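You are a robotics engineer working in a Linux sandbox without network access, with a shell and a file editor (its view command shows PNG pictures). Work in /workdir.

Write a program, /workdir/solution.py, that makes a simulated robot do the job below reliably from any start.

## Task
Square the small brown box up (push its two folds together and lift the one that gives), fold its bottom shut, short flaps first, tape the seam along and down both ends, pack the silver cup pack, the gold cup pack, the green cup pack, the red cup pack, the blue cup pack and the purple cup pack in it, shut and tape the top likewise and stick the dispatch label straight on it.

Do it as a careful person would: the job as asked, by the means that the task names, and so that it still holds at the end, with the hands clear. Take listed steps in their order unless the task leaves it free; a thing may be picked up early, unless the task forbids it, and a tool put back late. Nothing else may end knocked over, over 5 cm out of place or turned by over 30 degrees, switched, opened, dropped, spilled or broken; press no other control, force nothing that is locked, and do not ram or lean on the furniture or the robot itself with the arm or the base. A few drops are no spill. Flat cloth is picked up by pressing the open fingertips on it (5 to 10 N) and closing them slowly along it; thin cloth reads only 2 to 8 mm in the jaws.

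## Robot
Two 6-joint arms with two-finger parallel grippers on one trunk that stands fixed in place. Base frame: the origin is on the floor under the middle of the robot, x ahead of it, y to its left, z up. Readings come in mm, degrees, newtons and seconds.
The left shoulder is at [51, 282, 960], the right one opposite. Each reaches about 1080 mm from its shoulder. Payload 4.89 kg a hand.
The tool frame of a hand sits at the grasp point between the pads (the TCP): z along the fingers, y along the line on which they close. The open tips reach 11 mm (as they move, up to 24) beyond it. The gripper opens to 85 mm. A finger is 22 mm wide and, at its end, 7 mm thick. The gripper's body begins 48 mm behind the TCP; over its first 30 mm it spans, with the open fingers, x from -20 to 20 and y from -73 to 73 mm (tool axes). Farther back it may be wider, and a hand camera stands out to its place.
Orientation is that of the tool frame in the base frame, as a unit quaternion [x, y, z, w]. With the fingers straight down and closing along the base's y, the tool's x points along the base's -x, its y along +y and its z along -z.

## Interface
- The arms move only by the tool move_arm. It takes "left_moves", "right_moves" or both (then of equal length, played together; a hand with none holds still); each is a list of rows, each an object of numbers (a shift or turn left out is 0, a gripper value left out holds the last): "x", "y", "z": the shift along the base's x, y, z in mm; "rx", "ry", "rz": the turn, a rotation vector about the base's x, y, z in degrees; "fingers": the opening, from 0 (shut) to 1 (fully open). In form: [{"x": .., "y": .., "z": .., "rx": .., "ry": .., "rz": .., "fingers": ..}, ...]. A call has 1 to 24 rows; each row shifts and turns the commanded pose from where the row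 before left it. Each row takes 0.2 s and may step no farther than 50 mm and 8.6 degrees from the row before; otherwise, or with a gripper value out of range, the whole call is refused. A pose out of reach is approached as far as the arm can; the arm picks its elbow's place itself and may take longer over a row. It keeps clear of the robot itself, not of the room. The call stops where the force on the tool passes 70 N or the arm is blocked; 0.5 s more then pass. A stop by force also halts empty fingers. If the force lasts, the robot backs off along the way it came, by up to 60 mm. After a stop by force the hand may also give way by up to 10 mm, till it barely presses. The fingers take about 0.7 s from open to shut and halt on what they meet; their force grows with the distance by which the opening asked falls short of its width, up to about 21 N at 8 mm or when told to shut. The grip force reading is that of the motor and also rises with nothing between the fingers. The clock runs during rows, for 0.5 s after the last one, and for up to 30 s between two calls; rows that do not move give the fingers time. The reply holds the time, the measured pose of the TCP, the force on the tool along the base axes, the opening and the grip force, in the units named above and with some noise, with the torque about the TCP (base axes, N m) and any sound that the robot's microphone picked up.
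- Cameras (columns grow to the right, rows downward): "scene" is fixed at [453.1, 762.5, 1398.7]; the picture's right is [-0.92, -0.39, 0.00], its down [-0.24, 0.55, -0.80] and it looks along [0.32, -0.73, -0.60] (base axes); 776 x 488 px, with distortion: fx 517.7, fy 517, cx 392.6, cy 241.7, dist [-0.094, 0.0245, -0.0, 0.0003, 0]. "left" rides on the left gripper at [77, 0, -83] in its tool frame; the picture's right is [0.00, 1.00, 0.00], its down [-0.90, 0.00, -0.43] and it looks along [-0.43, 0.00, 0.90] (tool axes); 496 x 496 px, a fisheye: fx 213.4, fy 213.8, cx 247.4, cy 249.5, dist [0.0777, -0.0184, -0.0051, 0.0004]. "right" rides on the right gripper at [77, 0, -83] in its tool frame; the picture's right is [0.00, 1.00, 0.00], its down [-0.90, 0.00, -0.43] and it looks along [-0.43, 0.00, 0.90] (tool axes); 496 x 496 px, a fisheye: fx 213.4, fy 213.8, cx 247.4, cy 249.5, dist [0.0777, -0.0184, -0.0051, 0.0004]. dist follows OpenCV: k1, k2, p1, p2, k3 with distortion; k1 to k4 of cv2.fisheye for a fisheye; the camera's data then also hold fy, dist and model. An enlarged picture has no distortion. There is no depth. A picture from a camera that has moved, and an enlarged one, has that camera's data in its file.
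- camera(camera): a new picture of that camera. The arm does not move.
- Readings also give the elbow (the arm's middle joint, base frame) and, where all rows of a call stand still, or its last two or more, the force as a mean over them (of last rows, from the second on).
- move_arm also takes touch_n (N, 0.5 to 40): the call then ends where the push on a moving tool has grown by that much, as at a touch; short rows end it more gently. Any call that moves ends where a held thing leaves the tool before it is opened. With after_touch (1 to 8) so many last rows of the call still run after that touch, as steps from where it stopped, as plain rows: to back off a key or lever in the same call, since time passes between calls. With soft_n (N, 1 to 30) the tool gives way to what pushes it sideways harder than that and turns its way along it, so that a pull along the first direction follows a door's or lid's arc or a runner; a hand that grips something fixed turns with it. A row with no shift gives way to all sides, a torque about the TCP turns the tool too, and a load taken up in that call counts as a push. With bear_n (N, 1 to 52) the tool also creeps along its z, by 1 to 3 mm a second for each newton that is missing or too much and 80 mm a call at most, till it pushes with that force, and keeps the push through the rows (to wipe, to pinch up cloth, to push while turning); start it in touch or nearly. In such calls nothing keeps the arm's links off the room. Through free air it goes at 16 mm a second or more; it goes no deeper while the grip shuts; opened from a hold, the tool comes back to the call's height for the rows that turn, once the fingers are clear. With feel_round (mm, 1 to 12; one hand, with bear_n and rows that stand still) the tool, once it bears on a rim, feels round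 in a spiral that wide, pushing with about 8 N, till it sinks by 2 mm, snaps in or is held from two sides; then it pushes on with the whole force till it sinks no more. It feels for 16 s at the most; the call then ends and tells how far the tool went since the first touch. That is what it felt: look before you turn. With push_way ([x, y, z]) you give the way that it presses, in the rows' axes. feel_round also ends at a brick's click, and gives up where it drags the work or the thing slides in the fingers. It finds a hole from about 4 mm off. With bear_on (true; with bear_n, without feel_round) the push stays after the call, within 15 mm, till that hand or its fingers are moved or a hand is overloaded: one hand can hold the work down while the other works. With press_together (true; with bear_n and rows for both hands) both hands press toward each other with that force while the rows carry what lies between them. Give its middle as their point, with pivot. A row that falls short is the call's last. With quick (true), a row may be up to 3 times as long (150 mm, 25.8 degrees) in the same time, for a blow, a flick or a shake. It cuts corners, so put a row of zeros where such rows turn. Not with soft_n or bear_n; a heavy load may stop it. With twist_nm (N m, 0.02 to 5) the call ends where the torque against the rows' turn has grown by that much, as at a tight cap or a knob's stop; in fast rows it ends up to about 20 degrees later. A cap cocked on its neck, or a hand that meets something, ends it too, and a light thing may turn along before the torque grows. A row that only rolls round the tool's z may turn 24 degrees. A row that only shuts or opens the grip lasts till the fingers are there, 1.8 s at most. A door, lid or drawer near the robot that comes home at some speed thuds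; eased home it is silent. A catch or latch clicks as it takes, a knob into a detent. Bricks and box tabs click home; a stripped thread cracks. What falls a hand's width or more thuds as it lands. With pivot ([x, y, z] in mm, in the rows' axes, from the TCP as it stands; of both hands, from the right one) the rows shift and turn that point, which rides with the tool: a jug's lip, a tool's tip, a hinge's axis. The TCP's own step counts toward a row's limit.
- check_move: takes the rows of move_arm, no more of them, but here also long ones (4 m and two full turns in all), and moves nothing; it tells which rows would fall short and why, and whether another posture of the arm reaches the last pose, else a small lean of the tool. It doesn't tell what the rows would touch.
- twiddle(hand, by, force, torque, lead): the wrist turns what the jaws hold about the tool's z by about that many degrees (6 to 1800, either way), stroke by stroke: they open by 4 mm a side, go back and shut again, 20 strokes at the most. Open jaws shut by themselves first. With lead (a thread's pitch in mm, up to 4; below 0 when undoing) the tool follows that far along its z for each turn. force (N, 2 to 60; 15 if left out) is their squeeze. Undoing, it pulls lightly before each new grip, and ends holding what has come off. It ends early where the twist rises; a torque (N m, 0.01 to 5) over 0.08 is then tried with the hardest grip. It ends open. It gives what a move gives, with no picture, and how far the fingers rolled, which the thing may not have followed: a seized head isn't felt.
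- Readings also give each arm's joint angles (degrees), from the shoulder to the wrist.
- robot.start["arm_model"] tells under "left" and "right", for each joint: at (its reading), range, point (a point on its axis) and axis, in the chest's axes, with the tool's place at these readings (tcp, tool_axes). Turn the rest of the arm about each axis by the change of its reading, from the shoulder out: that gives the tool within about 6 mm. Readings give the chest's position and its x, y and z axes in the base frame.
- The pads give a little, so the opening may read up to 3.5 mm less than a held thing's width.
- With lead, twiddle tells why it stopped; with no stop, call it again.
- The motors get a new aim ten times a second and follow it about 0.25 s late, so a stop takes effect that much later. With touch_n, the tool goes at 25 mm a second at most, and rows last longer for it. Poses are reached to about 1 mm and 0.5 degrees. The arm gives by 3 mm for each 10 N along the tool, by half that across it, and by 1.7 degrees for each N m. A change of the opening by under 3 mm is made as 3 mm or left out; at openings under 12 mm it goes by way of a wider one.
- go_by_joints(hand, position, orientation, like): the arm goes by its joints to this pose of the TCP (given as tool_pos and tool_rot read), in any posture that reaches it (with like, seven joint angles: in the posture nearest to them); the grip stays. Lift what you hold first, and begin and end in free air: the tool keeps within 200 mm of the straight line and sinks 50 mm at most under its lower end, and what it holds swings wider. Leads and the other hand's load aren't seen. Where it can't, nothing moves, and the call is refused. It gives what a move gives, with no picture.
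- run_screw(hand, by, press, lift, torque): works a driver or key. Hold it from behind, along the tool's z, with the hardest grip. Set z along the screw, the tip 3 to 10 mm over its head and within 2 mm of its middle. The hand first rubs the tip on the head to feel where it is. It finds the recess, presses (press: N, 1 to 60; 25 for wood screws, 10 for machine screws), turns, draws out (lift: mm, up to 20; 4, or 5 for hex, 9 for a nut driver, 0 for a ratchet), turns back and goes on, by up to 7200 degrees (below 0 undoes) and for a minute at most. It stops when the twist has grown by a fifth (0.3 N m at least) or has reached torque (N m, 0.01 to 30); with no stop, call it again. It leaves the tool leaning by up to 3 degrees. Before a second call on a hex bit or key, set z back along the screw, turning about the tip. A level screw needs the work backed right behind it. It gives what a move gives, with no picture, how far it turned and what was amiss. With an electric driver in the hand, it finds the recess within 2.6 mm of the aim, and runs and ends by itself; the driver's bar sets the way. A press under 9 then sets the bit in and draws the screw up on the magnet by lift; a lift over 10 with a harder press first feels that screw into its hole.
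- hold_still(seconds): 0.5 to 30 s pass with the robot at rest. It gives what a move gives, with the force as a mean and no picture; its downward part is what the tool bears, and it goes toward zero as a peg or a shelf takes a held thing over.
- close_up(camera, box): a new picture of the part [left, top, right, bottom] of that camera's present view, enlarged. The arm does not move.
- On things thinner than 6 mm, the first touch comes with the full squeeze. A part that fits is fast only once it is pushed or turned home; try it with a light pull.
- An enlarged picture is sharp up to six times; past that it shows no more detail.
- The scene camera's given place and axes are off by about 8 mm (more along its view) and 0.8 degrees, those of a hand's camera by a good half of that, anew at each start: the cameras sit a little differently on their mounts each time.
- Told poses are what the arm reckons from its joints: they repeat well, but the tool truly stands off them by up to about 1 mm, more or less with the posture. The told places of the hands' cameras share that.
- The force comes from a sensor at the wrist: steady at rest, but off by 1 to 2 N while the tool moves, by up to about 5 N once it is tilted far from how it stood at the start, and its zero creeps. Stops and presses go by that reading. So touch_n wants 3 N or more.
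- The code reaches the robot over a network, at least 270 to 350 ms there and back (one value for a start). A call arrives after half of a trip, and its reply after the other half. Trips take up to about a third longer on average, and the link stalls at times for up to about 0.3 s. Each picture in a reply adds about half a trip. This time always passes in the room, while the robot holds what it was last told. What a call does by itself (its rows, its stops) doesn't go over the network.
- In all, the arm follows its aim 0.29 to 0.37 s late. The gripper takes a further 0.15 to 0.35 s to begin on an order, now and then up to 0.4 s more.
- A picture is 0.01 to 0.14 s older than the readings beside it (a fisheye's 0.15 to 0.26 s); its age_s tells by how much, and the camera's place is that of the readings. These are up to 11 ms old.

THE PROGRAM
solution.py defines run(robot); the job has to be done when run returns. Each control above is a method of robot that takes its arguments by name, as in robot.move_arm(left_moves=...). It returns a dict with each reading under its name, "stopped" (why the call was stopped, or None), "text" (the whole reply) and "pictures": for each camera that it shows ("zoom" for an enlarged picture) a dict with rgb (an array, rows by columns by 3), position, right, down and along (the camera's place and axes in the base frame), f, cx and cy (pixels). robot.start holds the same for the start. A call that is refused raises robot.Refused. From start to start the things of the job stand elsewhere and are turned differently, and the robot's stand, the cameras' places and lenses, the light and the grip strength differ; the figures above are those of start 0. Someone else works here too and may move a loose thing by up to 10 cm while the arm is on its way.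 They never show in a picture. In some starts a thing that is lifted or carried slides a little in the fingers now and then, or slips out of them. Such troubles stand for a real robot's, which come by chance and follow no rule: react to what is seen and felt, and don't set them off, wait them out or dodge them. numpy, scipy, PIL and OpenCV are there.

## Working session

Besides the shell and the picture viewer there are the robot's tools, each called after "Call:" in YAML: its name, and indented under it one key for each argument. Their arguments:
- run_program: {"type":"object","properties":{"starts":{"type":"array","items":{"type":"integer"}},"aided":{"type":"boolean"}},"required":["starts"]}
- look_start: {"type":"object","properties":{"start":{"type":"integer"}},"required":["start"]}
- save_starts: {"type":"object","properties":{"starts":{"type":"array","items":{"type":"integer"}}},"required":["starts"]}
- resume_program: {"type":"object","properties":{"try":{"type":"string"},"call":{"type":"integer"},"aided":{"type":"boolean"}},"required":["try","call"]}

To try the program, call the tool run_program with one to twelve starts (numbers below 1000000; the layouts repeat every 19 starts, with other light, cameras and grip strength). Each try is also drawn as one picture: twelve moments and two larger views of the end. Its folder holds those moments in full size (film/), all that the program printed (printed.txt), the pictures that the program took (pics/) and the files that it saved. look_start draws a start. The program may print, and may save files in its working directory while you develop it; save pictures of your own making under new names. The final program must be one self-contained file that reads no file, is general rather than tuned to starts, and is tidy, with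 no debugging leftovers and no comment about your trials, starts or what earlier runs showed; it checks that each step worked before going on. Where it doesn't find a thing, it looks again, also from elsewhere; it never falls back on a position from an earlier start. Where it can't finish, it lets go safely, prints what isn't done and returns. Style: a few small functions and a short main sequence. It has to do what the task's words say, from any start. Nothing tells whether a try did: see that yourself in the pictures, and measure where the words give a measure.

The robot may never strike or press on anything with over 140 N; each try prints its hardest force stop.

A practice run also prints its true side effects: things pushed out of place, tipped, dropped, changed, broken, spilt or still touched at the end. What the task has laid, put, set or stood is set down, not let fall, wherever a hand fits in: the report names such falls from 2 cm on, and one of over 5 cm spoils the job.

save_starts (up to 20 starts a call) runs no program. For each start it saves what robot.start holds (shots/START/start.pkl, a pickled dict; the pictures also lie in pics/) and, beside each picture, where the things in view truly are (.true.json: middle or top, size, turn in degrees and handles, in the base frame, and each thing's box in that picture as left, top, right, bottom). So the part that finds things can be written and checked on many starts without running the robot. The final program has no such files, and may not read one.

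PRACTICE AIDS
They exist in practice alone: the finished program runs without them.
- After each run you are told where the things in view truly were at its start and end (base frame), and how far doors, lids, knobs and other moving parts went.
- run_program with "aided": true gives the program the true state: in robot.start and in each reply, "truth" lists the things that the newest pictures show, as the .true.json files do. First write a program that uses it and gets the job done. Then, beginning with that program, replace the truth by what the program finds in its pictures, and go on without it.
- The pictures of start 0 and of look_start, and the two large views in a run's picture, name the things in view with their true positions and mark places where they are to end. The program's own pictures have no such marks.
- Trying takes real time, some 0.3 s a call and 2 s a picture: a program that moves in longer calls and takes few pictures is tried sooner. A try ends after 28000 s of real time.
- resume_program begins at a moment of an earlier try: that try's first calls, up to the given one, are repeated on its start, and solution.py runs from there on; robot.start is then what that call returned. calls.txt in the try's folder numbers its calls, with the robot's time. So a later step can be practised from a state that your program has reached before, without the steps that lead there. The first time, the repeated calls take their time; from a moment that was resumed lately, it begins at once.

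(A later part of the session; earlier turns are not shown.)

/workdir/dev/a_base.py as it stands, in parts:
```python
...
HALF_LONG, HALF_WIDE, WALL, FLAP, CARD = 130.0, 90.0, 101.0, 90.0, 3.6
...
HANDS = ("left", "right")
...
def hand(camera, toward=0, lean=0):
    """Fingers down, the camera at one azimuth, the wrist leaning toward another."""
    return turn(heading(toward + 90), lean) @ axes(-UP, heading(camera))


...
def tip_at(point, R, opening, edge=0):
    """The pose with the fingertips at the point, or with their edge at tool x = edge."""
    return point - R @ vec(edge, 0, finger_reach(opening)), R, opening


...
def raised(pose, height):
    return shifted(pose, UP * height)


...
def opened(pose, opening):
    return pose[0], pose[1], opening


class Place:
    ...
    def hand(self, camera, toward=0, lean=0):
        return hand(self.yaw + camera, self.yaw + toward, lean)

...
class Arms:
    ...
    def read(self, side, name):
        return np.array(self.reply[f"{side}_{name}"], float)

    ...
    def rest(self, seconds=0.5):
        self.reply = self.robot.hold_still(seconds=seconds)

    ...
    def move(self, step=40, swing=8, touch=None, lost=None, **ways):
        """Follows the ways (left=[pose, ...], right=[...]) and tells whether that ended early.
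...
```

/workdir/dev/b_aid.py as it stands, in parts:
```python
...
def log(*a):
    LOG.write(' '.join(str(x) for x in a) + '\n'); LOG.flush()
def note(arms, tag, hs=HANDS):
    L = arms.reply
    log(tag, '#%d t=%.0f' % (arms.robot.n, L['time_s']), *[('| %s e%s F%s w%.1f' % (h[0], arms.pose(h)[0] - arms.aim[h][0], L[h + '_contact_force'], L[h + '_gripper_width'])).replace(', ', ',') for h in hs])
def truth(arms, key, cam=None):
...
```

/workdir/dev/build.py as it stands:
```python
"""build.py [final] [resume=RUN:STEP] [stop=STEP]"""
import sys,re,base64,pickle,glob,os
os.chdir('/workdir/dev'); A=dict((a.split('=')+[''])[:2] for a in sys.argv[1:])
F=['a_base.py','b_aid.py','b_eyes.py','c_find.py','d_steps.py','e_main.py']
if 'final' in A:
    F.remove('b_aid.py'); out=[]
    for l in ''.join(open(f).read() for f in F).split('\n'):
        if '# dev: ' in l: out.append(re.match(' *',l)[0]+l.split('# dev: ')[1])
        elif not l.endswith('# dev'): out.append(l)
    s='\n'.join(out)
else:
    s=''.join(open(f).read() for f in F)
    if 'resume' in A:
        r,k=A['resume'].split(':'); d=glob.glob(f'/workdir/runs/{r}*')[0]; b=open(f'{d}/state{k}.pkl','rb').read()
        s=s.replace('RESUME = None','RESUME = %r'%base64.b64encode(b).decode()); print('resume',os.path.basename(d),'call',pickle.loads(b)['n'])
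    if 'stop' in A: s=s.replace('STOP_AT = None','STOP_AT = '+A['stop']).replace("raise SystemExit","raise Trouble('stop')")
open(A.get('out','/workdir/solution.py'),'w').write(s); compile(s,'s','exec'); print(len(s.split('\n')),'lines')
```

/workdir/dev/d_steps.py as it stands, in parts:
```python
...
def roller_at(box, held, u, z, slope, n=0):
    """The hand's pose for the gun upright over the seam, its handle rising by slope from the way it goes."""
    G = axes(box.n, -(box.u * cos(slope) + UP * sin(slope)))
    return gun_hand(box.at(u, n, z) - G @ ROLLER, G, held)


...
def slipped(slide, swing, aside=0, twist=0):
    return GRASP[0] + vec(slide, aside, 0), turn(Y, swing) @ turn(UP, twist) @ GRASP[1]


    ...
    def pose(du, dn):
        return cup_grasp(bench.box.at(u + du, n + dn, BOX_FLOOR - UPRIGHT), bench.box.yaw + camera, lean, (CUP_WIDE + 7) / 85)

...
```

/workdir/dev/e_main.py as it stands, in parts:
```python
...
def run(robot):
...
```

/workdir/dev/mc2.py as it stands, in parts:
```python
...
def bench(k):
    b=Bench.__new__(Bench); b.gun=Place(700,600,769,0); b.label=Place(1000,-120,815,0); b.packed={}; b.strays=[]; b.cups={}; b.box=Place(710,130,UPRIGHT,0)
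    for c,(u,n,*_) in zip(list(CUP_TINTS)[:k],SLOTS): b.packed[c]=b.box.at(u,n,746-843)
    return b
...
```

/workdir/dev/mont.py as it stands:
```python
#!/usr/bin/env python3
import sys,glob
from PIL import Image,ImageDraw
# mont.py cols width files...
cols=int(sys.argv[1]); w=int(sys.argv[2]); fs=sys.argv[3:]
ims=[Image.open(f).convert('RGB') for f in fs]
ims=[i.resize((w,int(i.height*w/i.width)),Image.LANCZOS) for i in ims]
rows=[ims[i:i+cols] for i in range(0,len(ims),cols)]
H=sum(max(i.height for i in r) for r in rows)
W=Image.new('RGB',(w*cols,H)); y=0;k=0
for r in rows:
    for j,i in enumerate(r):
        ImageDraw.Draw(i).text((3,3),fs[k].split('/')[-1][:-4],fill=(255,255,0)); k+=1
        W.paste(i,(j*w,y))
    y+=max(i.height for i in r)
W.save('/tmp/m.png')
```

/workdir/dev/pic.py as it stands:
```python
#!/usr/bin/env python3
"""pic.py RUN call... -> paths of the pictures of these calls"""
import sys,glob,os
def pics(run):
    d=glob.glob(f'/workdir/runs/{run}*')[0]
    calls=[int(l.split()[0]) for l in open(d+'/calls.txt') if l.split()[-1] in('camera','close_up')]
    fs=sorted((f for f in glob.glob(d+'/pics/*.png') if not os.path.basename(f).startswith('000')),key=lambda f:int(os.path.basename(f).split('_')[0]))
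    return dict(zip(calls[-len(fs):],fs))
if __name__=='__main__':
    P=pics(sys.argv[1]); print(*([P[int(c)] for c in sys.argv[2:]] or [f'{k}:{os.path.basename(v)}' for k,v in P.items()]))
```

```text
truly, at the end (base frame, mm): small brown box middle [655.0, 224.0, 792.0], turned 37.0 degrees; dispatch label middle [682.0, 179.0, 845.0], turned -53.0 degrees; small brown box left top flap middle [641.0, 98.0, 839.0], turned to 90.0 degrees (shut 90.0, open 0.0); small brown box front top flap middle [682.0, 187.0, 843.0], turned to 90.2 degrees (shut 90.0, open 0.0); small brown box left wall middle [604.0, 71.0, 792.0], turned to 90.0 degrees (shut 90.0, open 0.0); small brown box back top flap middle [737.0, 113.0, 843.0], turned to 90.2 degrees (shut 90.0, open 0.0); small brown box right top flap middle [779.0, 202.0, 836.0], turned to 93.6 degrees (shut 90.0, open 0.0); small brown box back wall middle [765.0, 76.0, 792.0], turned to 90.0 degrees (shut 90.0, open 0.0); small brown box right wall middle [815.0, 229.0, 792.0], turned to 90.0 degrees (shut 90.0, open 0.0); red tape gun middle [850.0, 525.0, 769.0], turned -20.0 degrees
truly, parts that move: small brown box left bottom flap turns from 90 (shut) to 0 (open) degrees: 0 at the start, -2.4 to 156.6 on the way, 90.2 at the end; small brown box front bottom flap turns from 90 (shut) to 0 (open) degrees: 0 at the start, 0 to 90.5 on the way, 90 at the end; small brown box left wall turns from 90 (shut) to 0 (open) degrees: 2 at the start, 2 to 135 on the way, 90 at the end; small brown box back bottom flap turns from 90 (shut) to 0 (open) degrees: 0 at the start, 0 to 90.5 on the way, 90 at the end; small brown box left top flap turns from 90 (shut) to 0 (open) degrees: 0 at the start, 0 to 104.1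 on the way, 90 at the end; small brown box right bottom flap turns from 90 (shut) to 0 (open) degrees: -0 at the start, -0.7 to 157 on the way, 89.9 at the end; small brown box back wall turns from 90 (shut) to 0 (open) degrees: 178 at the start, 45 to 178 on the way, 90 at the end; small brown box right wall turns from 90 (shut) to 0 (open) degrees: 2 at the start, 2 to 135 on the way, 90 at the end

start 1008: the program ran to its end; ended at 1029 s after 488 calls; force stops 0; side effects: none; picture: runs/066_start1008/film.png
truly, at the start (base frame, mm): small brown box middle [765.0, 290.0, 742.0], turned -90.0 degrees; silver cup pack middle [615.0, -101.0, 774.0], turned -43.0 degrees; small brown box inside top [720.0, 290.0, 833.0], turned -90.0 degrees; gold cup pack middle [734.0, -74.0, 774.0], turned -174.0 degrees; green cup pack middle [830.0, -95.0, 774.0], turned -81.0 degrees; red cup pack middle [652.0, -217.0, 774.0], turned -124.0 degrees; blue cup pack middle [813.0, -228.0, 774.0], turned 87.0 degrees; purple cup pack middle [910.0, -250.0, 774.0], turned -121.0 degrees; dispatch label middle [940.0, -130.0, 815.0], turned -90.0 degrees; small brown box left bottom flap middle [673.0, 330.0, 749.0], turned to 0.0 degrees (shut 90.0, open 0.0); small brown box front bottom flap middle [669.0, 290.0, 742.0], turned to 0.0 degrees (shut 90.0, open 0.0); small brown box back bottom flap middle [669.0, 110.0, 752.0], turned to 0.0 degrees (shut 90.0, open 0.0); small brown box right bottom flap middle [673.0, 70.0, 745.0], turned to -0.0 degrees (shut 90.0, open 0.0); small brown box left wall middle [765.0, 330.0, 749.0], turned to 2.0 degrees (shut 90.0, open 0.0); label feeder middle [966.0, -130.0, 777.0], turned -90.0 degrees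; small brown box back wall middle [765.0, 110.0, 752.0], turned to 178.0 degrees (shut 90.0, open 0.0)
truly, at the end (base frame, mm): small brown box middle [649.0, 220.0, 792.0], turned 37.0 degrees; dispatch label middle [677.0, 172.0, 845.0], turned -53.0 degrees; small brown box left top flap middle [634.0, 95.0, 839.0], turned to 90.0 degrees (shut 90.0, open 0.0); small brown box front top flap middle [676.0, 183.0, 843.0], turned to 90.2 degrees (shut 90.0, open 0.0); small brown box left wall middle [598.0, 68.0, 792.0], turned to 89.4 degrees (shut 90.0, open 0.0); small brown box back top flap middle [732.0, 110.0, 843.0], turned to 90.2 degrees (shut 90.0, open 0.0); small brown box right top flap middle [773.0, 197.0, 836.0], turned to 93.6 degrees (shut 90.0, open 0.0); small brown box back wall middle [759.0, 73.0, 792.0], turned to 90.6 degrees (shut 90.0, open 0.0); small brown box right wall middle [810.0, 225.0, 792.0], turned to 89.4 degrees (shut 90.0, open 0.0); red tape gun middle [787.0, 544.0, 769.0], turned -7.0 degrees
truly, parts that move: small brown box left bottom flap turns from 90 (shut) to 0 (open) degrees: 0 at the start, -0.1 to 157.4 on the way, 90 at the end; small brown box front bottom flap turns from 90 (shut) to 0 (open) degrees: 0 at the start, 0 to 90.5 on the way, 90 at the end; small brown box back bottom flap turns from 90 (shut) to 0 (open) degrees: 0 at the start, 0 to 90.4 on the way, 90 at the end; small brown box right bottom flap turns from 90 (shut) to 0 (open) degrees: -0 at the start, -0.3 to 154.1 on the way, 89.7 at the end; small brown box left wall turns from 90 (shut) to 0 (open) degrees: 2 at the start, 2 to 135 on the way, 89.4 at the end; small brown box back wall turns from 90 (shut) to 0 (open) degrees: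 178 at the start, 45 to 178 on the way, 90.6 at the end; small brown box left top flap turns from 90 (shut) to 0 (open) degrees: 0 at the start, 0 to 104.2 on the way, 90 at the end; small brown box back top flap turns from 90 (shut) to 0 (open) degrees: 0 at the start, -0.2 to 90.3 on the way, 90.2 at the end

start 1092: the program ran to its end; ended at 522 s after 232 calls; force stops 0; side effects: none; picture: runs/066_start1092/film.png
truly, at the start (base frame, mm): small brown box middle [771.0, 325.0, 742.0], turned -97.0 degrees; silver cup pack middle [704.0, -60.0, 774.0], turned -145.0 degrees; small brown box inside top [727.0, 330.0, 833.0], turned -97.0 degrees; gold cup pack middle [789.0, -72.0, 774.0], turned -81.0 degrees; green cup pack middle [907.0, -69.0, 774.0], turned -82.0 degrees; red cup pack middle [712.0, -161.0, 774.0], turned -114.0 degrees; blue cup pack middle [815.0, -154.0, 774.0], turned 159.0 degrees; purple cup pack middle [895.0, -155.0, 774.0], turned 9.0 degrees; dispatch label middle [1019.0, -60.0, 815.0], turned -81.0 degrees; small brown box back bottom flap middle [654.0, 158.0, 752.0], turned to 0.0 degrees (shut 90.0, open 0.0); small brown box front bottom flap middle [675.0, 336.0, 742.0], turned to 0.0 degrees (shut 90.0, open 0.0); small brown box right bottom flap middle [653.0, 118.0, 745.0], turned to -0.0 degrees (shut 90.0, open 0.0); small brown box left bottom flap middle [684.0, 376.0, 749.0], turned to 0.0 degrees (shut 90.0, open 0.0); small brown box back wall middle [750.0, 147.0, 752.0], turned to 178.0 degrees (shut 90.0, open 0.0)
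truly, at the end (base frame, mm): small brown box middle [648.0, 220.0, 881.0], turned -142.0 degrees; silver cup pack middle [704.0, -60.0, 774.0], turned -145.0 degrees; small brown box inside top [705.0, 148.0, 926.0], turned -142.0 degrees; gold cup pack middle [789.0, -72.0, 774.0], turned -81.0 degrees; green cup pack middle [907.0, -69.0, 774.0], turned -82.0 degrees; red cup pack middle [712.0, -161.0, 774.0], turned -114.0 degrees; blue cup pack middle [815.0, -154.0, 774.0], turned 159.0 degrees; purple cup pack middle [895.0, -155.0, 774.0], turned 9.0 degrees; dispatch label middle [1019.0, -60.0, 815.0], turned -81.0 degrees; small brown box right bottom flap middle [638.0, 95.0, 926.0], turned to 93.2 degrees (shut 90.0, open 0.0); small brown box right wall middle [602.0, 66.0, 881.0], turned to 90.3 degrees (shut 90.0, open 0.0); small brown box front bottom flap middle [677.0, 184.0, 932.0], turned to 90.3 degrees (shut 90.0, open 0.0); small brown box back bottom flap middle [735.0, 112.0, 932.0], turned to 90.4 degrees (shut 90.0, open 0.0); small brown box left bottom flap middle [774.0, 201.0, 925.0], turned to 94.0 degrees (shut 90.0, open 0.0); small brown box back wall middle [763.0, 76.0, 881.0], turned to 89.7 degrees (shut 90.0, open 0.0); small brown box right top flap middle [602.0, 67.0, 789.0], turned to -0.0 degrees (shut 90.0, open 0.0)
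truly, parts that move: small brown box back bottom flap turns from 90 (shut) to 0 (open) degrees: 0 at the start, 0 to 90.5 on the way, 90.4 at the end; small brown box front bottom flap turns from 90 (shut) to 0 (open) degrees: 0 at the start, 0 to 90.4 on the way, 90.3 at the end; small brown box right bottom flap turns from 90 (shut) to 0 (open) degrees: -0 at the start, -0.4 to 154.9 on the way, 93.2 at the end; small brown box left bottom flap turns from 90 (shut) to 0 (open) degrees: 0 at the start, -1.3 to 156.7 on the way, 94 at the end; small brown box back wall turns from 90 (shut) to 0 (open) degrees: 178 at the start, 45 to 178 on the way, 89.7 at the end; small brown box left wall turns from 90 (shut) to 0 (open) degrees: 2 at the start, 2 to 135 on the way, 90.1 at the end; small brown box left top flap turns from 90 (shut) to 0 (open) degrees: 0 at the start, 0 to 0 on the way, -0 at the end; small brown box back top flap turns from 90 (shut) to 0 (open) degrees: 0 at the start, 0 to 0 on the way, 0 at the end
Stopped, because the tape is not cut. Not done: tape the bottom, turn the box over, pack the cup packs, fold the top shut, tape the top, stick the label on.

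start 1093: the program ran to its end; ended at 1040 s after 493 calls; force stops 0; side effects: none; picture: runs/066_start1093/film.png
truly, at the start (base frame, mm): silver cup pack middle [671.0, -139.0, 774.0], turned -7.0 degrees; small brown box inside top [768.0, 256.0, 833.0], turned -106.0 degrees; gold cup pack middle [897.0, -177.0, 774.0], turned -128.0 degrees; green cup pack middle [674.0, -264.0, 774.0], turned -154.0 degrees; red cup pack middle [906.0, -275.0, 774.0], turned -102.0 degrees; blue cup pack middle [803.0, -262.0, 774.0], turned -86.0 degrees; purple cup pack middle [769.0, -183.0, 774.0], turned 3.0 degrees; dispatch label middle [1019.0, -190.0, 815.0], turned -77.0 degrees; small brown box back bottom flap middle [668.0, 98.0, 752.0], turned to 0.0 degrees (shut 90.0, open 0.0); small brown box right bottom flap middle [661.0, 58.0, 745.0], turned to -0.0 degrees (shut 90.0, open 0.0); small brown box front bottom flap middle [718.0, 270.0, 742.0], turned to 0.0 degrees (shut 90.0, open 0.0); small brown box left bottom flap middle [733.0, 308.0, 749.0], turned to 0.0 degrees (shut 90.0, open 0.0); small brown box back wall middle [761.0, 71.0, 752.0], turned to 178.0 degrees (shut 90.0, open 0.0); small brown box right wall middle [749.0, 32.0, 745.0], turned to 2.0 degrees (shut 90.0, open 0.0); small brown box left wall middle [822.0, 282.0, 749.0], turned to 2.0 degrees (shut 90.0, open 0.0); small brown box back top flap middle [853.0, 44.0, 752.0], turned to 0.0 degrees (shut 90.0, open 0.0)
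truly, at the end (base frame, mm): small brown box middle [655.0, 224.0, 792.0], turned 38.0 degrees; dispatch label middle [681.0, 179.0, 845.0], turned -53.0 degrees; small brown box left top flap middle [642.0, 96.0, 839.0], turned to 89.9 degrees (shut 90.0, open 0.0); small brown box front top flap middle [683.0, 188.0, 843.0], turned to 90.2 degrees (shut 90.0, open 0.0); small brown box left wall middle [605.0, 69.0, 792.0], turned to 91.8 degrees (shut 90.0, open 0.0); small brown box back top flap middle [735.0, 112.0, 843.0], turned to 90.2 degrees (shut 90.0, open 0.0); small brown box right top flap middle [776.0, 204.0, 837.0], turned to 92.2 degrees (shut 90.0, open 0.0); small brown box back wall middle [763.0, 75.0, 792.0], turned to 88.2 degrees (shut 90.0, open 0.0); red tape gun middle [821.0, 510.0, 769.0], turned -2.0 degrees
truly, parts that move: small brown box back bottom flap turns from 90 (shut) to 0 (open) degrees: 0 at the start, 0 to 90.4 on the way, 90 at the end; small brown box right bottom flap turns from 90 (shut) to 0 (open) degrees: -0 at the start, -0.4 to 154.7 on the way, 89.8 at the end; small brown box front bottom flap turns from 90 (shut) to 0 (open) degrees: 0 at the start, 0 to 90.4 on the way, 90 at the end; small brown box left bottom flap turns from 90 (shut) to 0 (open) degrees: 0 at the start, -2.4 to 156.9 on the way, 90 at the end; small brown box back wall turns from 90 (shut) to 0 (open) degrees: 178 at the start, 45 to 178 on the way, 88.2 at the end; small brown box right wall turns from 90 (shut) to 0 (open) degrees: 2 at the start, 2 to 135 on the way, 91.8 at the end; small brown box left wall turns from 90 (shut) to 0 (open) degrees: 2 at the start, 2 to 135 on the way, 91.8 at the end; small brown box back top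 flap turns from 90 (shut) to 0 (open) degrees: 0 at the start, 0 to 90.3 on the way, 90.2 at the end

start 1069: the program ran to its end; ended at 1010 s after 491 calls; force stops 0; side effects: none; picture: runs/066_start1069/film.png
truly, at the start (base frame, mm): small brown box middle [752.0, 251.0, 742.0], turned -90.0 degrees; silver cup pack middle [703.0, -103.0, 774.0], turned -166.0 degrees; small brown box inside top [707.0, 251.0, 833.0], turned -90.0 degrees; gold cup pack middle [838.0, -208.0, 774.0], turned 6.0 degrees; green cup pack middle [844.0, -101.0, 774.0], turned -126.0 degrees; red cup pack middle [675.0, -177.0, 774.0], turned -2.0 degrees; blue cup pack middle [740.0, -262.0, 774.0], turned -75.0 degrees; purple cup pack middle [838.0, -293.0, 774.0], turned -32.0 degrees; dispatch label middle [1008.0, -129.0, 815.0], turned -85.0 degrees; small brown box left bottom flap middle [659.0, 290.0, 749.0], turned to 0.0 degrees (shut 90.0, open 0.0); small brown box front bottom flap middle [655.0, 250.0, 742.0], turned to 0.0 degrees (shut 90.0, open 0.0); small brown box left wall middle [751.0, 291.0, 749.0], turned to 2.0 degrees (shut 90.0, open 0.0); small brown box back bottom flap middle [657.0, 70.0, 752.0], turned to 0.0 degrees (shut 90.0, open 0.0); small brown box right bottom flap middle [661.0, 30.0, 745.0], turned to -0.0 degrees (shut 90.0, open 0.0); small brown box back wall middle [753.0, 71.0, 752.0], turned to 178.0 degrees (shut 90.0, open 0.0); small brown box left top flap middle [844.0, 292.0, 749.0], turned to 0.0 degrees (shut 90.0, open 0.0)
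truly, at the end (base frame, mm): small brown box middle [652.0, 220.0, 792.0], turned 36.0 degrees; dispatch label middle [677.0, 174.0, 845.0], turned -54.0 degrees; small brown box left top flap middle [637.0, 96.0, 839.0], turned to 90.0 degrees (shut 90.0, open 0.0); small brown box front top flap middle [679.0, 183.0, 843.0], turned to 90.2 degrees (shut 90.0, open 0.0); small brown box left wall middle [600.0, 69.0, 792.0], turned to 89.4 degrees (shut 90.0, open 0.0); small brown box back top flap middle [734.0, 110.0, 843.0], turned to 90.2 degrees (shut 90.0, open 0.0); small brown box right top flap middle [776.0, 197.0, 838.0], turned to 91.0 degrees (shut 90.0, open 0.0); small brown box back wall middle [761.0, 73.0, 792.0], turned to 90.6 degrees (shut 90.0, open 0.0); red tape gun middle [761.0, 535.0, 769.0], turned -14.0 degrees; small brown box right wall middle [813.0, 224.0, 792.0], turned to 89.4 degrees (shut 90.0, open 0.0)
truly, parts that move: small brown box left bottom flap turns from 90 (shut) to 0 (open) degrees: 0 at the start, -1.8 to 155.6 on the way, 90 at the end; small brown box front bottom flap turns from 90 (shut) to 0 (open) degrees: 0 at the start, -0.5 to 90.4 on the way, 90 at the end; small brown box left wall turns from 90 (shut) to 0 (open) degrees: 2 at the start, 2 to 135 on the way, 89.4 at the end; small brown box back bottom flap turns from 90 (shut) to 0 (open) degrees: 0 at the start, 0 to 90.4 on the way, 90 at the end; small brown box right bottom flap turns from 90 (shut) to 0 (open) degrees: -0 at the start, -0.1 to 155.1 on the way, 89.8 at the end; small brown box back wall turns from 90 (shut) to 0 (open) degrees: 178 at the start, 45 to 178 on the way, 90.6 at the end; small brown box left top flap turns from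 90 (shut) to 0 (open) degrees: 0 at the start, 0 to 104.8 on the way, 90 at the end; small brown box back top flap turns from 90 (shut) to 0 (open) degrees: 0 at the start, 0 to 90.3 on the way, 90.2 at the end

start 1082: the program ran to its end; ended at 1439 s after 785 calls; force stops 0; side effects: none; picture: runs/066_start1082/film.png
truly, at the start (base frame, mm): small brown box middle [765.0, 340.0, 742.0], turned -90.0 degrees; silver cup pack middle [610.0, -33.0, 774.0], turned -158.0 degrees; small brown box inside top [720.0, 340.0, 833.0], turned -90.0 degrees; gold cup pack middle [745.0, -45.0, 774.0], turned -90.0 degrees; green cup pack middle [847.0, -21.0, 774.0], turned 43.0 degrees; red cup pack middle [684.0, -158.0, 774.0], turned -49.0 degrees; blue cup pack middle [767.0, -121.0, 774.0], turned 76.0 degrees; purple cup pack middle [840.0, -152.0, 774.0], turned 84.0 degrees; dispatch label middle [940.0, -80.0, 815.0], turned -90.0 degrees; small brown box left bottom flap middle [673.0, 380.0, 749.0], turned to 0.0 degrees (shut 90.0, open 0.0); small brown box front bottom flap middle [669.0, 340.0, 742.0], turned to 0.0 degrees (shut 90.0, open 0.0); small brown box back bottom flap middle [669.0, 160.0, 752.0], turned to 0.0 degrees (shut 90.0, open 0.0); small brown box left wall middle [765.0, 380.0, 749.0], turned to 2.0 degrees (shut 90.0, open 0.0); small brown box back wall middle [765.0, 160.0, 752.0], turned to 178.0 degrees (shut 90.0, open 0.0); small brown box right bottom flap middle [673.0, 120.0, 745.0], turned to -0.0 degrees (shut 90.0, open 0.0); small brown box right wall middle [765.0, 120.0, 745.0], turned to 2.0 degrees (shut 90.0, open 0.0)
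truly, at the end (base frame, mm): small brown box middle [710.0, 223.0, 792.0], turned -1.0 degrees; silver cup pack middle [695.0, 130.0, 778.0], turned -102.0 degrees; gold cup pack middle [722.0, 180.0, 778.0], turned -85.0 degrees; green cup pack middle [847.0, -21.0, 774.0], turned 43.0 degrees; red cup pack middle [684.0, -158.0, 774.0], turned -49.0 degrees; blue cup pack middle [767.0, -121.0, 774.0], turned 76.0 degrees; purple cup pack middle [840.0, -152.0, 774.0], turned 84.0 degrees; dispatch label middle [940.0, -80.0, 815.0], turned -90.0 degrees; small brown box back top flap middle [710.0, 40.0, 889.0], turned to 0.9 degrees (shut 90.0, open 0.0); small brown box front top flap middle [710.0, 222.0, 889.0], turned to 0.6 degrees (shut 90.0, open 0.0); small brown box left top flap middle [579.0, 132.0, 885.0], turned to 0.6 degrees (shut 90.0, open 0.0); small brown box back wall middle [710.0, 39.0, 792.0], turned to 90.5 degrees (shut 90.0, open 0.0); small brown box left wall middle [578.0, 132.0, 792.0], turned to 89.5 degrees (shut 90.0, open 0.0); small brown box right top flap middle [842.0, 129.0, 885.0], turned to 0.0 degrees (shut 90.0, open 0.0); small brown box left bottom flap middle [624.0, 132.0, 746.0], turned to 90.7 degrees (shut 90.0, open 0.0); red tape gun middle [789.0, 591.0, 769.0], turned -9.0 degrees
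truly, parts that move: small brown box left bottom flap turns from 90 (shut) to 0 (open) degrees: 0 at the start, -1.9 to 156 on the way, 90.7 at the end; small brown box front bottom flap turns from 90 (shut) to 0 (open) degrees: 0 at the start, 0 to 90.4 on the way, 90.3 at the end; small brown box back bottom flap turns from 90 (shut) to 0 (open) degrees: 0 at the start, 0 to 90.4 on the way, 90.3 at the end; small brown box left wall turns from 90 (shut) to 0 (open) degrees: 2 at the start, 2 to 135 on the way, 89.5 at the end; small brown box back wall turns from 90 (shut) to 0 (open) degrees: 178 at the start, 45 to 178 on the way, 90.5 at the end; small brown box right bottom flap turns from 90 (shut) to 0 (open) degrees: -0 at the start, -1 to 153.5 on the way, 90.8 at the end; small brown box right wall turns from 90 (shut) to 0 (open) degrees: 2 at the start, 2 to 135 on the way, 89.5 at the end; small brown box left top flap turns from 90 (shut) to 0 (open) degrees: 0 at the start, 0 to 0.6 on the way, 0.6 at the end
Stopped, because a cup pack is missing from the box. Not done: pack the cup packs, fold the top shut, tape the top, stick the label on.
```

```bash
cd /workdir/runs; F='   cup [a-z]* \[\|low way\|   way \|as much as'; sed -n '/== STEP 7/,$p' 066_start106/log.txt | grep -a -v "$F" | cut -c1-190; echo ------; sed -n '/== STEP 3/,$p' 066_start1092/log.txt | grep -a -v "$F\|T#" | cut -c1-150
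```

```text
== STEP 7 tape the top #399 t=845
   locate red [760.7 544.7 -25.1] 1.0
   locate red [760.1 544.6 -24.9] 1.0
     T#405 red tape gun [853.0, 521.0, 769.0] -25.0 0 [[761.0, 545.0, 769.0]]
   seat [ 0.7  0.9 -0.1 -0.5] 0.9 grip 21.0 true h[ 0.3  0.  -0.5] c[ 0.2 -0.  -0.5] swing -0.0
   ! #410 move_arm 863.6 stopped in row 12 (left hand): the held thing left the tool; the commanded pose is now the
tipped #410 t=864 | l e[0. 0. 0.] F[-1.0,1.4,0.3] w0.0
   locate red [850.2 506.1   3.2] 0.27
   locate red [772.3 507.   -9.2] 1.0
   locate red [771.7 506.7  -9.1] 1.0
     T#421 red tape gun [868.0, 510.0, 769.0] -9.0 0 [[773.0, 508.0, 769.0]]
   seat [-0.   0.7 -0.7 -0.7] 0.89 grip 20.4 true h[ 1.6  0.3 -0. ] c[1.5 0.1 0.1] swing 0.1
tipped #426 t=892 | l e[0.2 0.3 1.1] F[-1.2,1.7,3.9] w21.8
   seat [-4.3 -3.5  0.1  0.3] 0.93 grip 20.7 true h[5.3 0.4 4.6] c[ 5.7 -0.4 -2.2] swing -4.2
   seat [-4.6 -3.4  0.1  0.5] 0.83 grip 20.4 true h[5.2 0.3 4.6] c[ 5.8 -0.6 -2.4] swing -4.2
   feel -3 1.7
   ! #438 move_arm 914.2 heard: rip
   feel 0 3.7
   feel 3 4.4
   ! #443 move_arm 923.4 heard: rip
roll [-132.7   18.   110. ] #443 t=923 | l e[ 0.6 -0.  -0.2] F[-1.7,2.0,-3.3] w21.8
   ! #446 move_arm 927.8 heard: rip
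   feel -3 4.5
   ! #449 move_arm 932.4 heard: rip
roll [-100.     9.9  105. ] #449 t=932 | l e[-0.3  0.7  1.5] F[-2.3,0.7,2.8] w22.6
   ! #452 move_arm 943.1 heard: rip, rip, rip
   ! #453 move_arm 947.6 heard: rip, rip
roll [120.    9.9  42. ] #453 t=948 | l e[ 0.   1.1 -0.8] F[-1.4,2.4,1.1] w22.6
roll [150   2  35] #454 t=952 | l e[ 0.1  1.1 -1.9] F[-1.1,2.4,-2.1] w21.8
   feel -3 3.0
   feel 0 2.2
   feel 3 2.2
   feel 6 2.4
   feel 9 1.9
   feel 12 1.4
   feel 15 2.9
   feel 18 2.2
   ! #474 move_arm 979.4 heard: snap
   seat [-5.4 -4.5 -1.4 -1.5] 0.8 grip 20.9 true h[ 6.3 -0.1  4.3] c[ 5.3  0.8 -3. ] swing -4.5
TROUBLE the box is not where it was seen
     T#483 bbf=90 btf=90 bw=90 fbf=90 ftf=90 ltf=90 lw=90 rbf=90 rtf=94 rw=90 | in None None | front [630.0, 205.0, 793.0] 39.0 90
------
== STEP 3 tape the bottom #123 t=280
   locate red [755.7 666.1 -27.6] 0.97
   locate red [758.1 665.3 -27.6] 1.0
   seat [-0.  0. -0.  0.] 0.06 grip 37.5 true h[-3.2  0.7  0.4] c[-3.5 -1.   0.1] swing -0.2
tipped #134 t=302 | l e[-0.6  0.5  0.3] F[-1.4,1.1,-5.3] w22.0
   seat [-0. -0.  0. -0.] 0.88 grip 37.9 true h[-3.1  0.2 -0.6] c[-3.7 -0.4  1.1] swing 1.0
   seat [-0. -0. -0.  0.] 0.06 grip 38.1 true h[-4.1 -0.2 -0.7] c[-4.  -0.2  1.2] swing 1.1
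   locate red [756.6 666.  -27.7] 0.99
   locate red [759.1 665.5 -27.8] 1.0
   seat [ 5.4 -1.4 -1.4  0.8] 0.87 grip 37.0 true h[-3.6 -0.2  0.3] c[-3.5 -0.1  0.4] swing 0.0
tipped #159 t=363 | l e[-0.7 -0.2  1.3] F[-1.2,1.3,-5.3] w22.0
   seat [-0.  0. -0.  0.] 0.56 grip 38.5 true h[-3.5  0.   0. ] c[-3.2 -0.3  0.4] swing 0.3
   seat [-5.6 -0.4 -0.   0.3] 0.93 grip 37.8 true h[-3.1 -0.3 -0.4] c[-2.9 -0.   0.5] swing 0.6
   ! #169 move_arm 384.5 heard: rip
   feel -3 1.1
   feel 0 3.2
   feel 3 4.8
   ! #176 move_arm 396.7 heard: rip
roll [-133.3   18.   110. ] #176 t=397 | l e[0.6 0.7 0.3] F[-0.7,1.2,-5.8] w22.0
   feel -3 0.8
   feel 0 0.9
   feel 3 0.7
   feel 6 0.6
   feel 9 1.0
   feel 12 3.6
   feel 15 7.7
   ! #194 move_arm 423.2 heard: rip
roll [-100.    -5.9  105. ] #194 t=423 | l e[ 0.1 -0.1  2.7] F[-1.8,-0.2,1.9] w22.0
   ! #197 move_arm 434.2 heard: rip, rip, rip
   ! #198 move_arm 438.9 heard: rip, rip, rip
roll [120.   -5.9  42. ] #198 t=439 | l e[-0.7  0.3  1.7] F[-1.9,1.5,-0.2] w22.8
roll [150   2  35] #199 t=443 | l e[ 0.4  0.4 -0.2] F[-1.7,1.6,-5.6] w22.0
   feel -3 0.6
   feel 0 0.6
   feel 3 0.1
   feel 6 3.0
   ! #210 move_arm 458.6 heard: rip
   feel 9 4.1
roll [121.5 -19.5  35. ] #213 t=463 | l e[1.8 2.7 1.7] F[4.4,5.8,-4.2] w22.4
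   seat [-4.2 -0.3  0.   1.5] 0.85 grip 37.9 true h[-4.1  1.4 -0.4] c[-3.4 -0.4  0.5] swing 0.6
roll [122.5 -19.5  50. ] #216 t=470 | l e[-0.5 -1.  -0.5] F[4.8,5.9,-6.3] w23.7
   ! #217 move_arm 474.5 heard: rip
   ! #218 move_arm 478.9 heard: rip
roll [120.5 -19.5  50. ] #218 t=479 | l e[-0.2 -1.3 -0.7] F[4.0,5.5,-6.1] w24.1
   ! #219 move_arm 483.6 heard: rip
   ! #220 move_arm 488.0 heard: rip
roll [118.5 -19.5  50. ] #220 t=488 | l e[-1.  -1.1 -0.4] F[6.1,5.7,-5.9] w24.4
   ! #222 move_arm 492.6 heard: snap
   seat [ 1.4 -0.2 -1.4  0.6] 0.88 grip 37.7 true h[-3.1 -0.1 -0.2] c[-2.8 -0.3  0.6] swing 0.5
TROUBLE the tape is not cut
```

```bash
cd /workdir/dev; R=066_start106; ls ../runs/$R/film; sed -n '/== STEP 6/,/== STEP 7/p' ../runs/$R/log.txt | cut -c1-200 | tail -12;  sed -n '/== STEP 3/,/== STEP 4/p' ../runs/$R/log.txt | grep -a "feel\|roll\|seat" | cut -c1-120 | tr '\n' ';'; python3 pic.py $R | tr ' ' '\n' | awk -F: '$1>395' | tr '\n' ' '; sed -n '446,476p' ../runs/$R/calls.txt | awk '{printf "%s:%s:%s ",$1,$2,substr($4,1,1)}'
```

```text
00_0s.png
01_35s.png
02_76s.png
03_113s.png
04_168s.png
05_244s.png
06_385s.png
07_515s.png
08_673s.png
09_789s.png
10_923s.png
11_1007s.png
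   box standing_shape [708.6 129.7   0.9 189.4] 0.88
     T#364 bbf=90 btf=1 bw=90 fbf=90 ftf=0 lbf=90 ltf=0 lw=90 rtf=-0 | in None None | front [710.0, 222.0, 792.0] 0.0 90
regripped #367 t=761 | l e[-0.6  0.2  0.5] F[-1.6,1.2,2.6] w3.7 | r e[-0.3 -0.2  0.6] F[0.5,0.1,0.0] w3.7
   box standing_shape [706.5 149.6  35.5 190.4] 0.92
     T#375 bbf=90 btf=-0 bw=90 fbf=90 ftf=-0 ltf=0 lw=90 rbf=90 rtf=-0 rw=90 | in None None | front [653.0, 226.0, 792.0] 36.0 90
creased #380 t=795 | l e[-0.3 -2.3 -0.4] F[-3.4,-1.3,2.2] w34.4 | r e[ 1.7 -0.   5.9] F[2.9,5.0,7.7] w0.0
long flaps down #386 t=813 | l e[ 1.9 -1.7  7.4] F[0.8,-3.1,17.1] w34.8 | r e[ 1.5 -1.1  5.9] F[1.7,1.3,7.0] w0.0
long flaps down #391 t=830 | l e[ 1.9 -1.8  7.5] F[-0.6,-0.8,17.4] w35.1 | r e[-2.7  1.6  5.9] F[-2.7,1.9,6.2] w26.6
seam held #396 t=842 | l e[ 0.6 -0.9 -0.1] F[-1.2,1.3,0.5] w85.1 | r e[-0.4 -0.4  7. ] F[-0.9,-0.4,10.2] w85.8
   box standing_shape [707.6 145.8  35.8 100.8] 0.93
     T#399 bbf=90 btf=90 bw=90 fbf=90 ftf=90 ltf=90 rbf=90 rtf=94 rw=90 | in None None | front [653.0, 222.0, 792.0] 36.0 90
== STEP 7 tape the top #399 t=845
   seat [ 0.7  0.6 -0.  -0.2] 0.9 grip 20.3 true h[ 0.4  0.8 -0.3] c[-0.3  0.4 -0.3] swing 0.0;   seat [ 0.9  1.3  0.7 -0.5] 0.91 grip 20.6 true h[ 0.8 -0.6 -0.3] c[ 1.  -0.8 -0.5] swing -0.1;   seat [ 0.9  1.2  0.5 -0.5] 0.92 grip 21.3 true h[ 0.3 -0.7 -0.6] c[ 0.3 -0.1 -0.2] swing 0.3;   feel -3 2.3;   feel 0 4.3;roll [-135.6   18.   110. ] #149 t=321 | l e[ 0.2 -0.1  0.4] F[-2.0,2.1,-3.8] w21.8;   feel -3 2.7;   feel 0 6.3;roll [-100.     8.2  105. ] #157 t=332 | l e[-0.7  0.3  2.5] F[-2.2,0.8,3.6] w22.6;roll [120.    8.2  42. ] #161 t=348 | l e[-0.   1.4  0. ] F[-1.3,1.5,1.3] w21.8;roll [150   2  35] #162 t=352 | l e[ 0.8  0.8 -0.1] F[-1.2,2.2,-2.6] w21.8;   feel -3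 4.1;roll [133.6 -31.6  35. ] #168 t=360 | l e[1.4 2.1 0.8] F[1.9,4.3,-1.9] w23.3;   seat [2.4 1.5 0.2 2.5] 0.91 grip 20.4 true h[-0.5  2.5 -0.4] c[ 0.1 -2.3  0.1] swing 0.3;roll [134.6 -31.6  50. ] #171 t=367 | l e[ 0.3  0.5 -0.8] F[2.1,4.3,-3.5] w24.1;   seat [ 0.9  0.2 -0.6 -0.5] 0.9 grip 20.7 true h[ 0.2  0.4 -0.5] c[-0.1  0.4 -0.3] swing 0.1;399:451_left.png 402:454_left.png 405:457_left.png 409:461_left.png 415:467_left.png 418:471_left.png 421:474_left.png 425:478_left.png 430:483_left.png 433:486_left.png 480:535_left.png 483:538_scene.png 446:927.8:m 447:929.1:h 448:930.2:m 449:932.4:m 450:935.7:m 451:938.4:m 452:943.1:m 453:947.6:m 454:951.5:m 455:953.0:m 456:954.4:h 457:956.1:m 458:957.5:h 459:958.5:m 460:959.9:h 461:961.0:m 462:962.3:h 463:963.4:m 464:964.8:h 465:965.9:m 466:967.3:h 467:968.5:m 468:969.8:h 469:970.9:m 470:972.3:h 471:973.4:m 472:974.8:h 473:976.3:m 474:979.4:m 475:983.7:m 476:988.4:m 
```

```bash
cd /workdir/dev; R=066_start106; python3 - <<'E'
from PIL import Image
import glob
R='/workdir/runs/066_start106'
fs=[R+'/pics/451_left.png',R+'/pics/486_left.png',R+'/film/10_923s.png',R+'/film/11_1007s.png']
import subprocess; subprocess.run(['python3','mont.py','2','600']+fs)
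E
```

```text
(no output)
```

View /tmp/m.png

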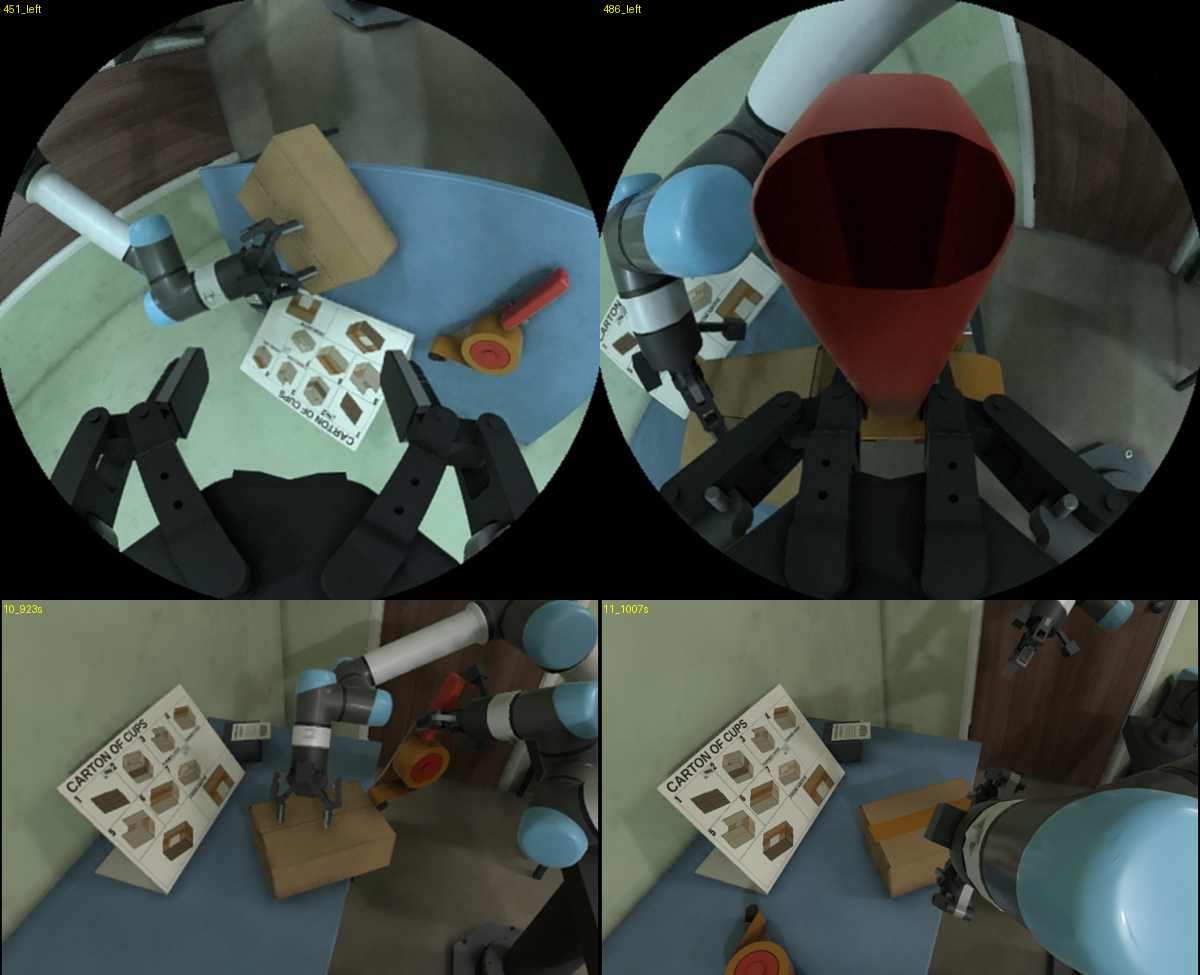

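```bash
cd /workdir/dev; cat exp.py; cat > /tmp/x1.py <<'E'
def go(arms, bench):
    box, held = bench.box, slipped(-4.6, -4.1)
    arms.aim = {h: opened(arms.pose(h), 0.0) for h in HANDS}
    arms.aim['right'] = opened(arms.aim['right'], 1.0)
    def at(*stop): return roller_at(box, held, *stop)
    def roll(*stops, step=6):
        arms.move(left=[at(*s) for s in stops], step=step, swing=4); arms.rest(); note(arms, "roll %s" % (stops[-1],)); truth(arms, 'box', 'scene')
    note(arms, 'start'); top = 9.9
    beside = tip_at(box.at(-10, -58, CARD), box.hand(-125, -125, 35), 0.0, 11)
    arms.move(right=[raised(arms.aim["right"], 35), raised(beside, 25)], step=12); arms.rest(); note(arms, 'over')
    arms.move(right=[raised(beside, -9)], step=4); arms.rest(); note(arms, 'pressed')
    roll((0, top, 80), (120, top, 42), step=12)
    roll((131, top, 38), (142, top, 36), (150, 2, 35), step=4)
    for u in (151, 144, 138, 132, 126): roll((u, -14, 35), step=4)
E
python3 exp.py 066_start106 7 /tmp/x1.py
```

```text
"""exp.py RUN STEP file : solution.py = dev build + file (which defines go(arms, bench)); for resume_program at any call"""
import sys,subprocess
subprocess.run(['python3','/workdir/dev/build.py',f'resume={sys.argv[1]}:{sys.argv[2]}'])
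s=open('/workdir/solution.py').read()+'\nKEEP=%d\n'%(len(sys.argv)>4)+open(sys.argv[3]).read()+'''
def run(robot):
    arms = Arms(robot); arms.robot = Tap(robot); aim = dict(arms.aim)
    bench = resumed(arms, list(STEPS)); arms.aim = arms.aim if KEEP else aim; arms.robot.n = 0
    try: go(arms, bench)
    except Trouble as t: log("TROUBLE", t)
'''
open('/workdir/solution.py','w').write(s)
resume 066_start106 call 399
1570 lines
```

Call:
resume_program:
  try: "066_start106"
  call: 449
  aided: true

```text
start 106: the program ran to its end; ended at 975 s after 26 calls; force stops 0; side effects: cups carton back top is still touched; cups tape gun is still touched; picture: runs/067_start106/film.png
truly, at the start (base frame, mm): small brown box middle [728.0, 224.0, 742.0], turned -85.0 degrees; silver cup pack middle [700.0, -181.0, 774.0], turned -50.0 degrees; small brown box inside top [684.0, 220.0, 833.0], turned -85.0 degrees; gold cup pack middle [794.0, -181.0, 774.0], turned -104.0 degrees; green cup pack middle [787.0, -273.0, 774.0], turned -151.0 degrees; red cup pack middle [695.0, -271.0, 774.0], turned 6.0 degrees; blue cup pack middle [876.0, -214.0, 774.0], turned -175.0 degrees; purple cup pack middle [886.0, -288.0, 774.0], turned -176.0 degrees; dispatch label middle [1004.0, -177.0, 815.0], turned -69.0 degrees; small brown box left bottom flap middle [632.0, 256.0, 749.0], turned to 0.0 degrees (shut 90.0, open 0.0); small brown box front bottom flap middle [632.0, 216.0, 742.0], turned to 0.0 degrees (shut 90.0, open 0.0); small brown box left wall middle [724.0, 264.0, 749.0], turned to 2.0 degrees (shut 90.0, open 0.0); small brown box back bottom flap middle [648.0, 37.0, 752.0], turned to 0.0 degrees (shut 90.0, open 0.0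); small brown box right bottom flap middle [656.0, -3.0, 745.0], turned to -0.0 degrees (shut 90.0, open 0.0); small brown box back wall middle [744.0, 45.0, 752.0], turned to 178.0 degrees (shut 90.0, open 0.0); small brown box left top flap middle [816.0, 273.0, 749.0], turned to 0.0 degrees (shut 90.0, open 0.0)
truly, at the end (base frame, mm): small brown box middle [655.0, 223.0, 792.0], turned 36.0 degrees; silver cup pack middle [692.0, 136.0, 777.0], turned 25.0 degrees; small brown box inside top [708.0, 148.0, 748.0], turned 36.0 degrees; gold cup pack middle [684.0, 202.0, 777.0], turned -66.0 degrees; green cup pack middle [748.0, 113.0, 777.0], turned -110.0 degrees; red cup pack middle [638.0, 100.0, 781.0], turned 75.0 degrees; blue cup pack middle [630.0, 161.0, 781.0], turned -133.0 degrees; purple cup pack middle [692.0, 74.0, 781.0], turned -146.0 degrees; dispatch label middle [1004.0, -177.0, 815.0], turned -69.0 degrees; small brown box back top flap middle [737.0, 112.0, 843.0], turned to 90.1 degrees (shut 90.0, open 0.0); red tape gun middle [884.0, 277.0, 946.0], turned -146.0 degrees; small brown box back wall middle [763.0, 75.0, 792.0], turned to 90.5 degrees (shut 90.0, open 0.0); small brown box left top flap middle [639.0, 99.0, 839.0], turned to 89.9 degrees (shut 90.0, open 0.0); small brown box front top flap middle [682.0, 186.0, 843.0], turned to 90.0 degrees (shut 90.0, open 0.0); small brown box right top flap middle [779.0, 199.0, 836.0], turned to 93.6 degrees (shut 90.0, open 0.0); small brown box back bottom flap middle [737.0, 112.0, 742.0], turned to 90.0 degrees (shut 90.0, open 0.0)
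truly, parts that move: small brown box left bottom flap turns from 90 (shut) to 0 (open) degrees: 0 at the start, -2.6 to 154.3 on the way, 89.8 at the end; small brown box front bottom flap turns from 90 (shut) to 0 (open) degrees: 0 at the start, -0.2 to 90.4 on the way, 90 at the end; small brown box left wall turns from 90 (shut) to 0 (open) degrees: 2 at the start, 2 to 135 on the way, 89.5 at the end; small brown box back bottom flap turns from 90 (shut) to 0 (open) degrees: 0 at the start, 0 to 90.4 on the way, 90 at the end; small brown box right bottom flap turns from 90 (shut) to 0 (open) degrees: -0 at the start, -0.2 to 155.5 on the way, 89.7 at the end; small brown box back wall turns from 90 (shut) to 0 (open) degrees: 178 at the start, 45 to 178 on the way, 90.5 at the end; small brown box left top flap turns from 90 (shut) to 0 (open) degrees: 0 at the start, 0 to 104.2 on the way, 89.9 at the end; small brown box back top flap turns from 90 (shut) to 0 (open) degrees: 0 at the start, -0.5 to 90.3 on the way, 90.1 at the end
```

```bash
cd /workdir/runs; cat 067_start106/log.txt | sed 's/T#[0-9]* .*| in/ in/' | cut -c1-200
```

```text
start #0 t=932 | l e[0. 0. 0.] F[-2.3,0.7,2.8] w22.6 | r e[0. 0. 0.] F[0.9,1.3,2.8] w85.1
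over #2 t=937 | l e[-0.1 -0.2 -0.1] F[-2.2,1.4,2.0] w22.6 | r e[-0.2  0.2 -1.2] F[1.2,0.2,0.3] w0.0
pressed #4 t=941 | l e[-0.3 -0.3 -0.1] F[-1.7,1.7,0.8] w22.6 | r e[-0.6  0.1  6.6] F[-1.5,-1.3,14.7] w0.0
   ! #5 move_arm 945.9 heard: rip, rip, rip
   ! #6 move_arm 950.4 heard: rip, rip
roll (120, 9.9, 42) #7 t=952 | l e[ 1.5 -0.6 -1.1] F[-1.5,2.0,-1.8] w21.8 | r e[-0.6  0.1  6.4] F[-1.6,-1.1,15.2] w0.0
      in [708.0, 148.0, 748.0] 36.0 | front [655.0, 223.0, 792.0] 36.0 90
roll (150, 2, 35) #10 t=958 | l e[ 1.4 -0.8 -0.9] F[-1.5,2.2,-2.6] w21.8 | r e[-0.5  0.1  6.4] F[-1.8,-0.8,15.3] w0.0
      in [708.0, 148.0, 748.0] 36.0 | front [655.0, 223.0, 792.0] 36.0 90
roll (151, -14, 35) #13 t=962 | l e[ 2.8 -0.6 -1.5] F[-0.9,2.4,-2.3] w21.8 | r e[-0.5  0.1  6.4] F[-1.9,-1.1,15.2] w0.0
      in [708.0, 148.0, 748.0] 36.0 | front [655.0, 223.0, 792.0] 36.0 90
roll (144, -14, 35) #16 t=965 | l e[ 2.4 -0.1 -1.2] F[0.9,4.0,-2.9] w22.6 | r e[-0.5  0.1  6.4] F[-1.8,-1.0,15.1] w0.0
      in [708.0, 148.0, 748.0] 36.0 | front [655.0, 223.0, 792.0] 36.0 90
   ! #18 move_arm 966.4 heard: rip
roll (138, -14, 35) #19 t=968 | l e[ 3.3  1.5 -0.4] F[2.7,4.8,-2.2] w22.9 | r e[-0.5  0.1  6.4] F[-2.0,-1.0,15.1] w0.0
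      in [708.0, 148.0, 748.0] 36.0 | front [655.0, 223.0, 792.0] 36.0 90
roll (132, -14, 35) #22 t=971 | l e[ 3.2  1.3 -0.8] F[2.8,4.2,-2.1] w24.4 | r e[-0.5  0.1  6.4] F[-1.9,-1.1,15.3] w0.0
      in [708.0, 148.0, 748.0] 36.0 | front [655.0, 223.0, 792.0] 36.0 90
roll (126, -14, 35) #25 t=974 | l e[ 4.1  1.1 -0.7] F[2.8,5.6,-2.2] w25.2 | r e[-0.5  0.1  6.4] F[-1.6,-1.4,15.4] w0.0
      in [708.0, 148.0, 748.0] 36.0 | front [655.0, 223.0, 792.0] 36.0 90
```

```bash
cd /workdir/dev; cat > /tmp/x1.py <<'E'
def go(arms, bench):
    box, held = bench.box, slipped(-4.6, -4.1)
    def at(*stop): return roller_at(box, held, *stop)
    arms.aim['left'] = at(151, -14, 35)
    def roll(*stops, step=4):
        arms.move(left=[at(*s) for s in stops], step=step, swing=4); arms.rest(); note(arms, "roll %s" % (stops[-1],)); log('   torque', arms.read('left', 'ft_torque') * 10); truth(arms, 'box', 'scene')
    arms.rest(); note(arms, 'start'); truth(arms, 'box', 'scene')
    for u in (138, 135, 132, 129, 126, 123, 120, 117): roll((u, -14, 35))
E
python3 exp.py 066_start106 7 /tmp/x1.py
```

```text
resume 066_start106 call 399
1570 lines
```

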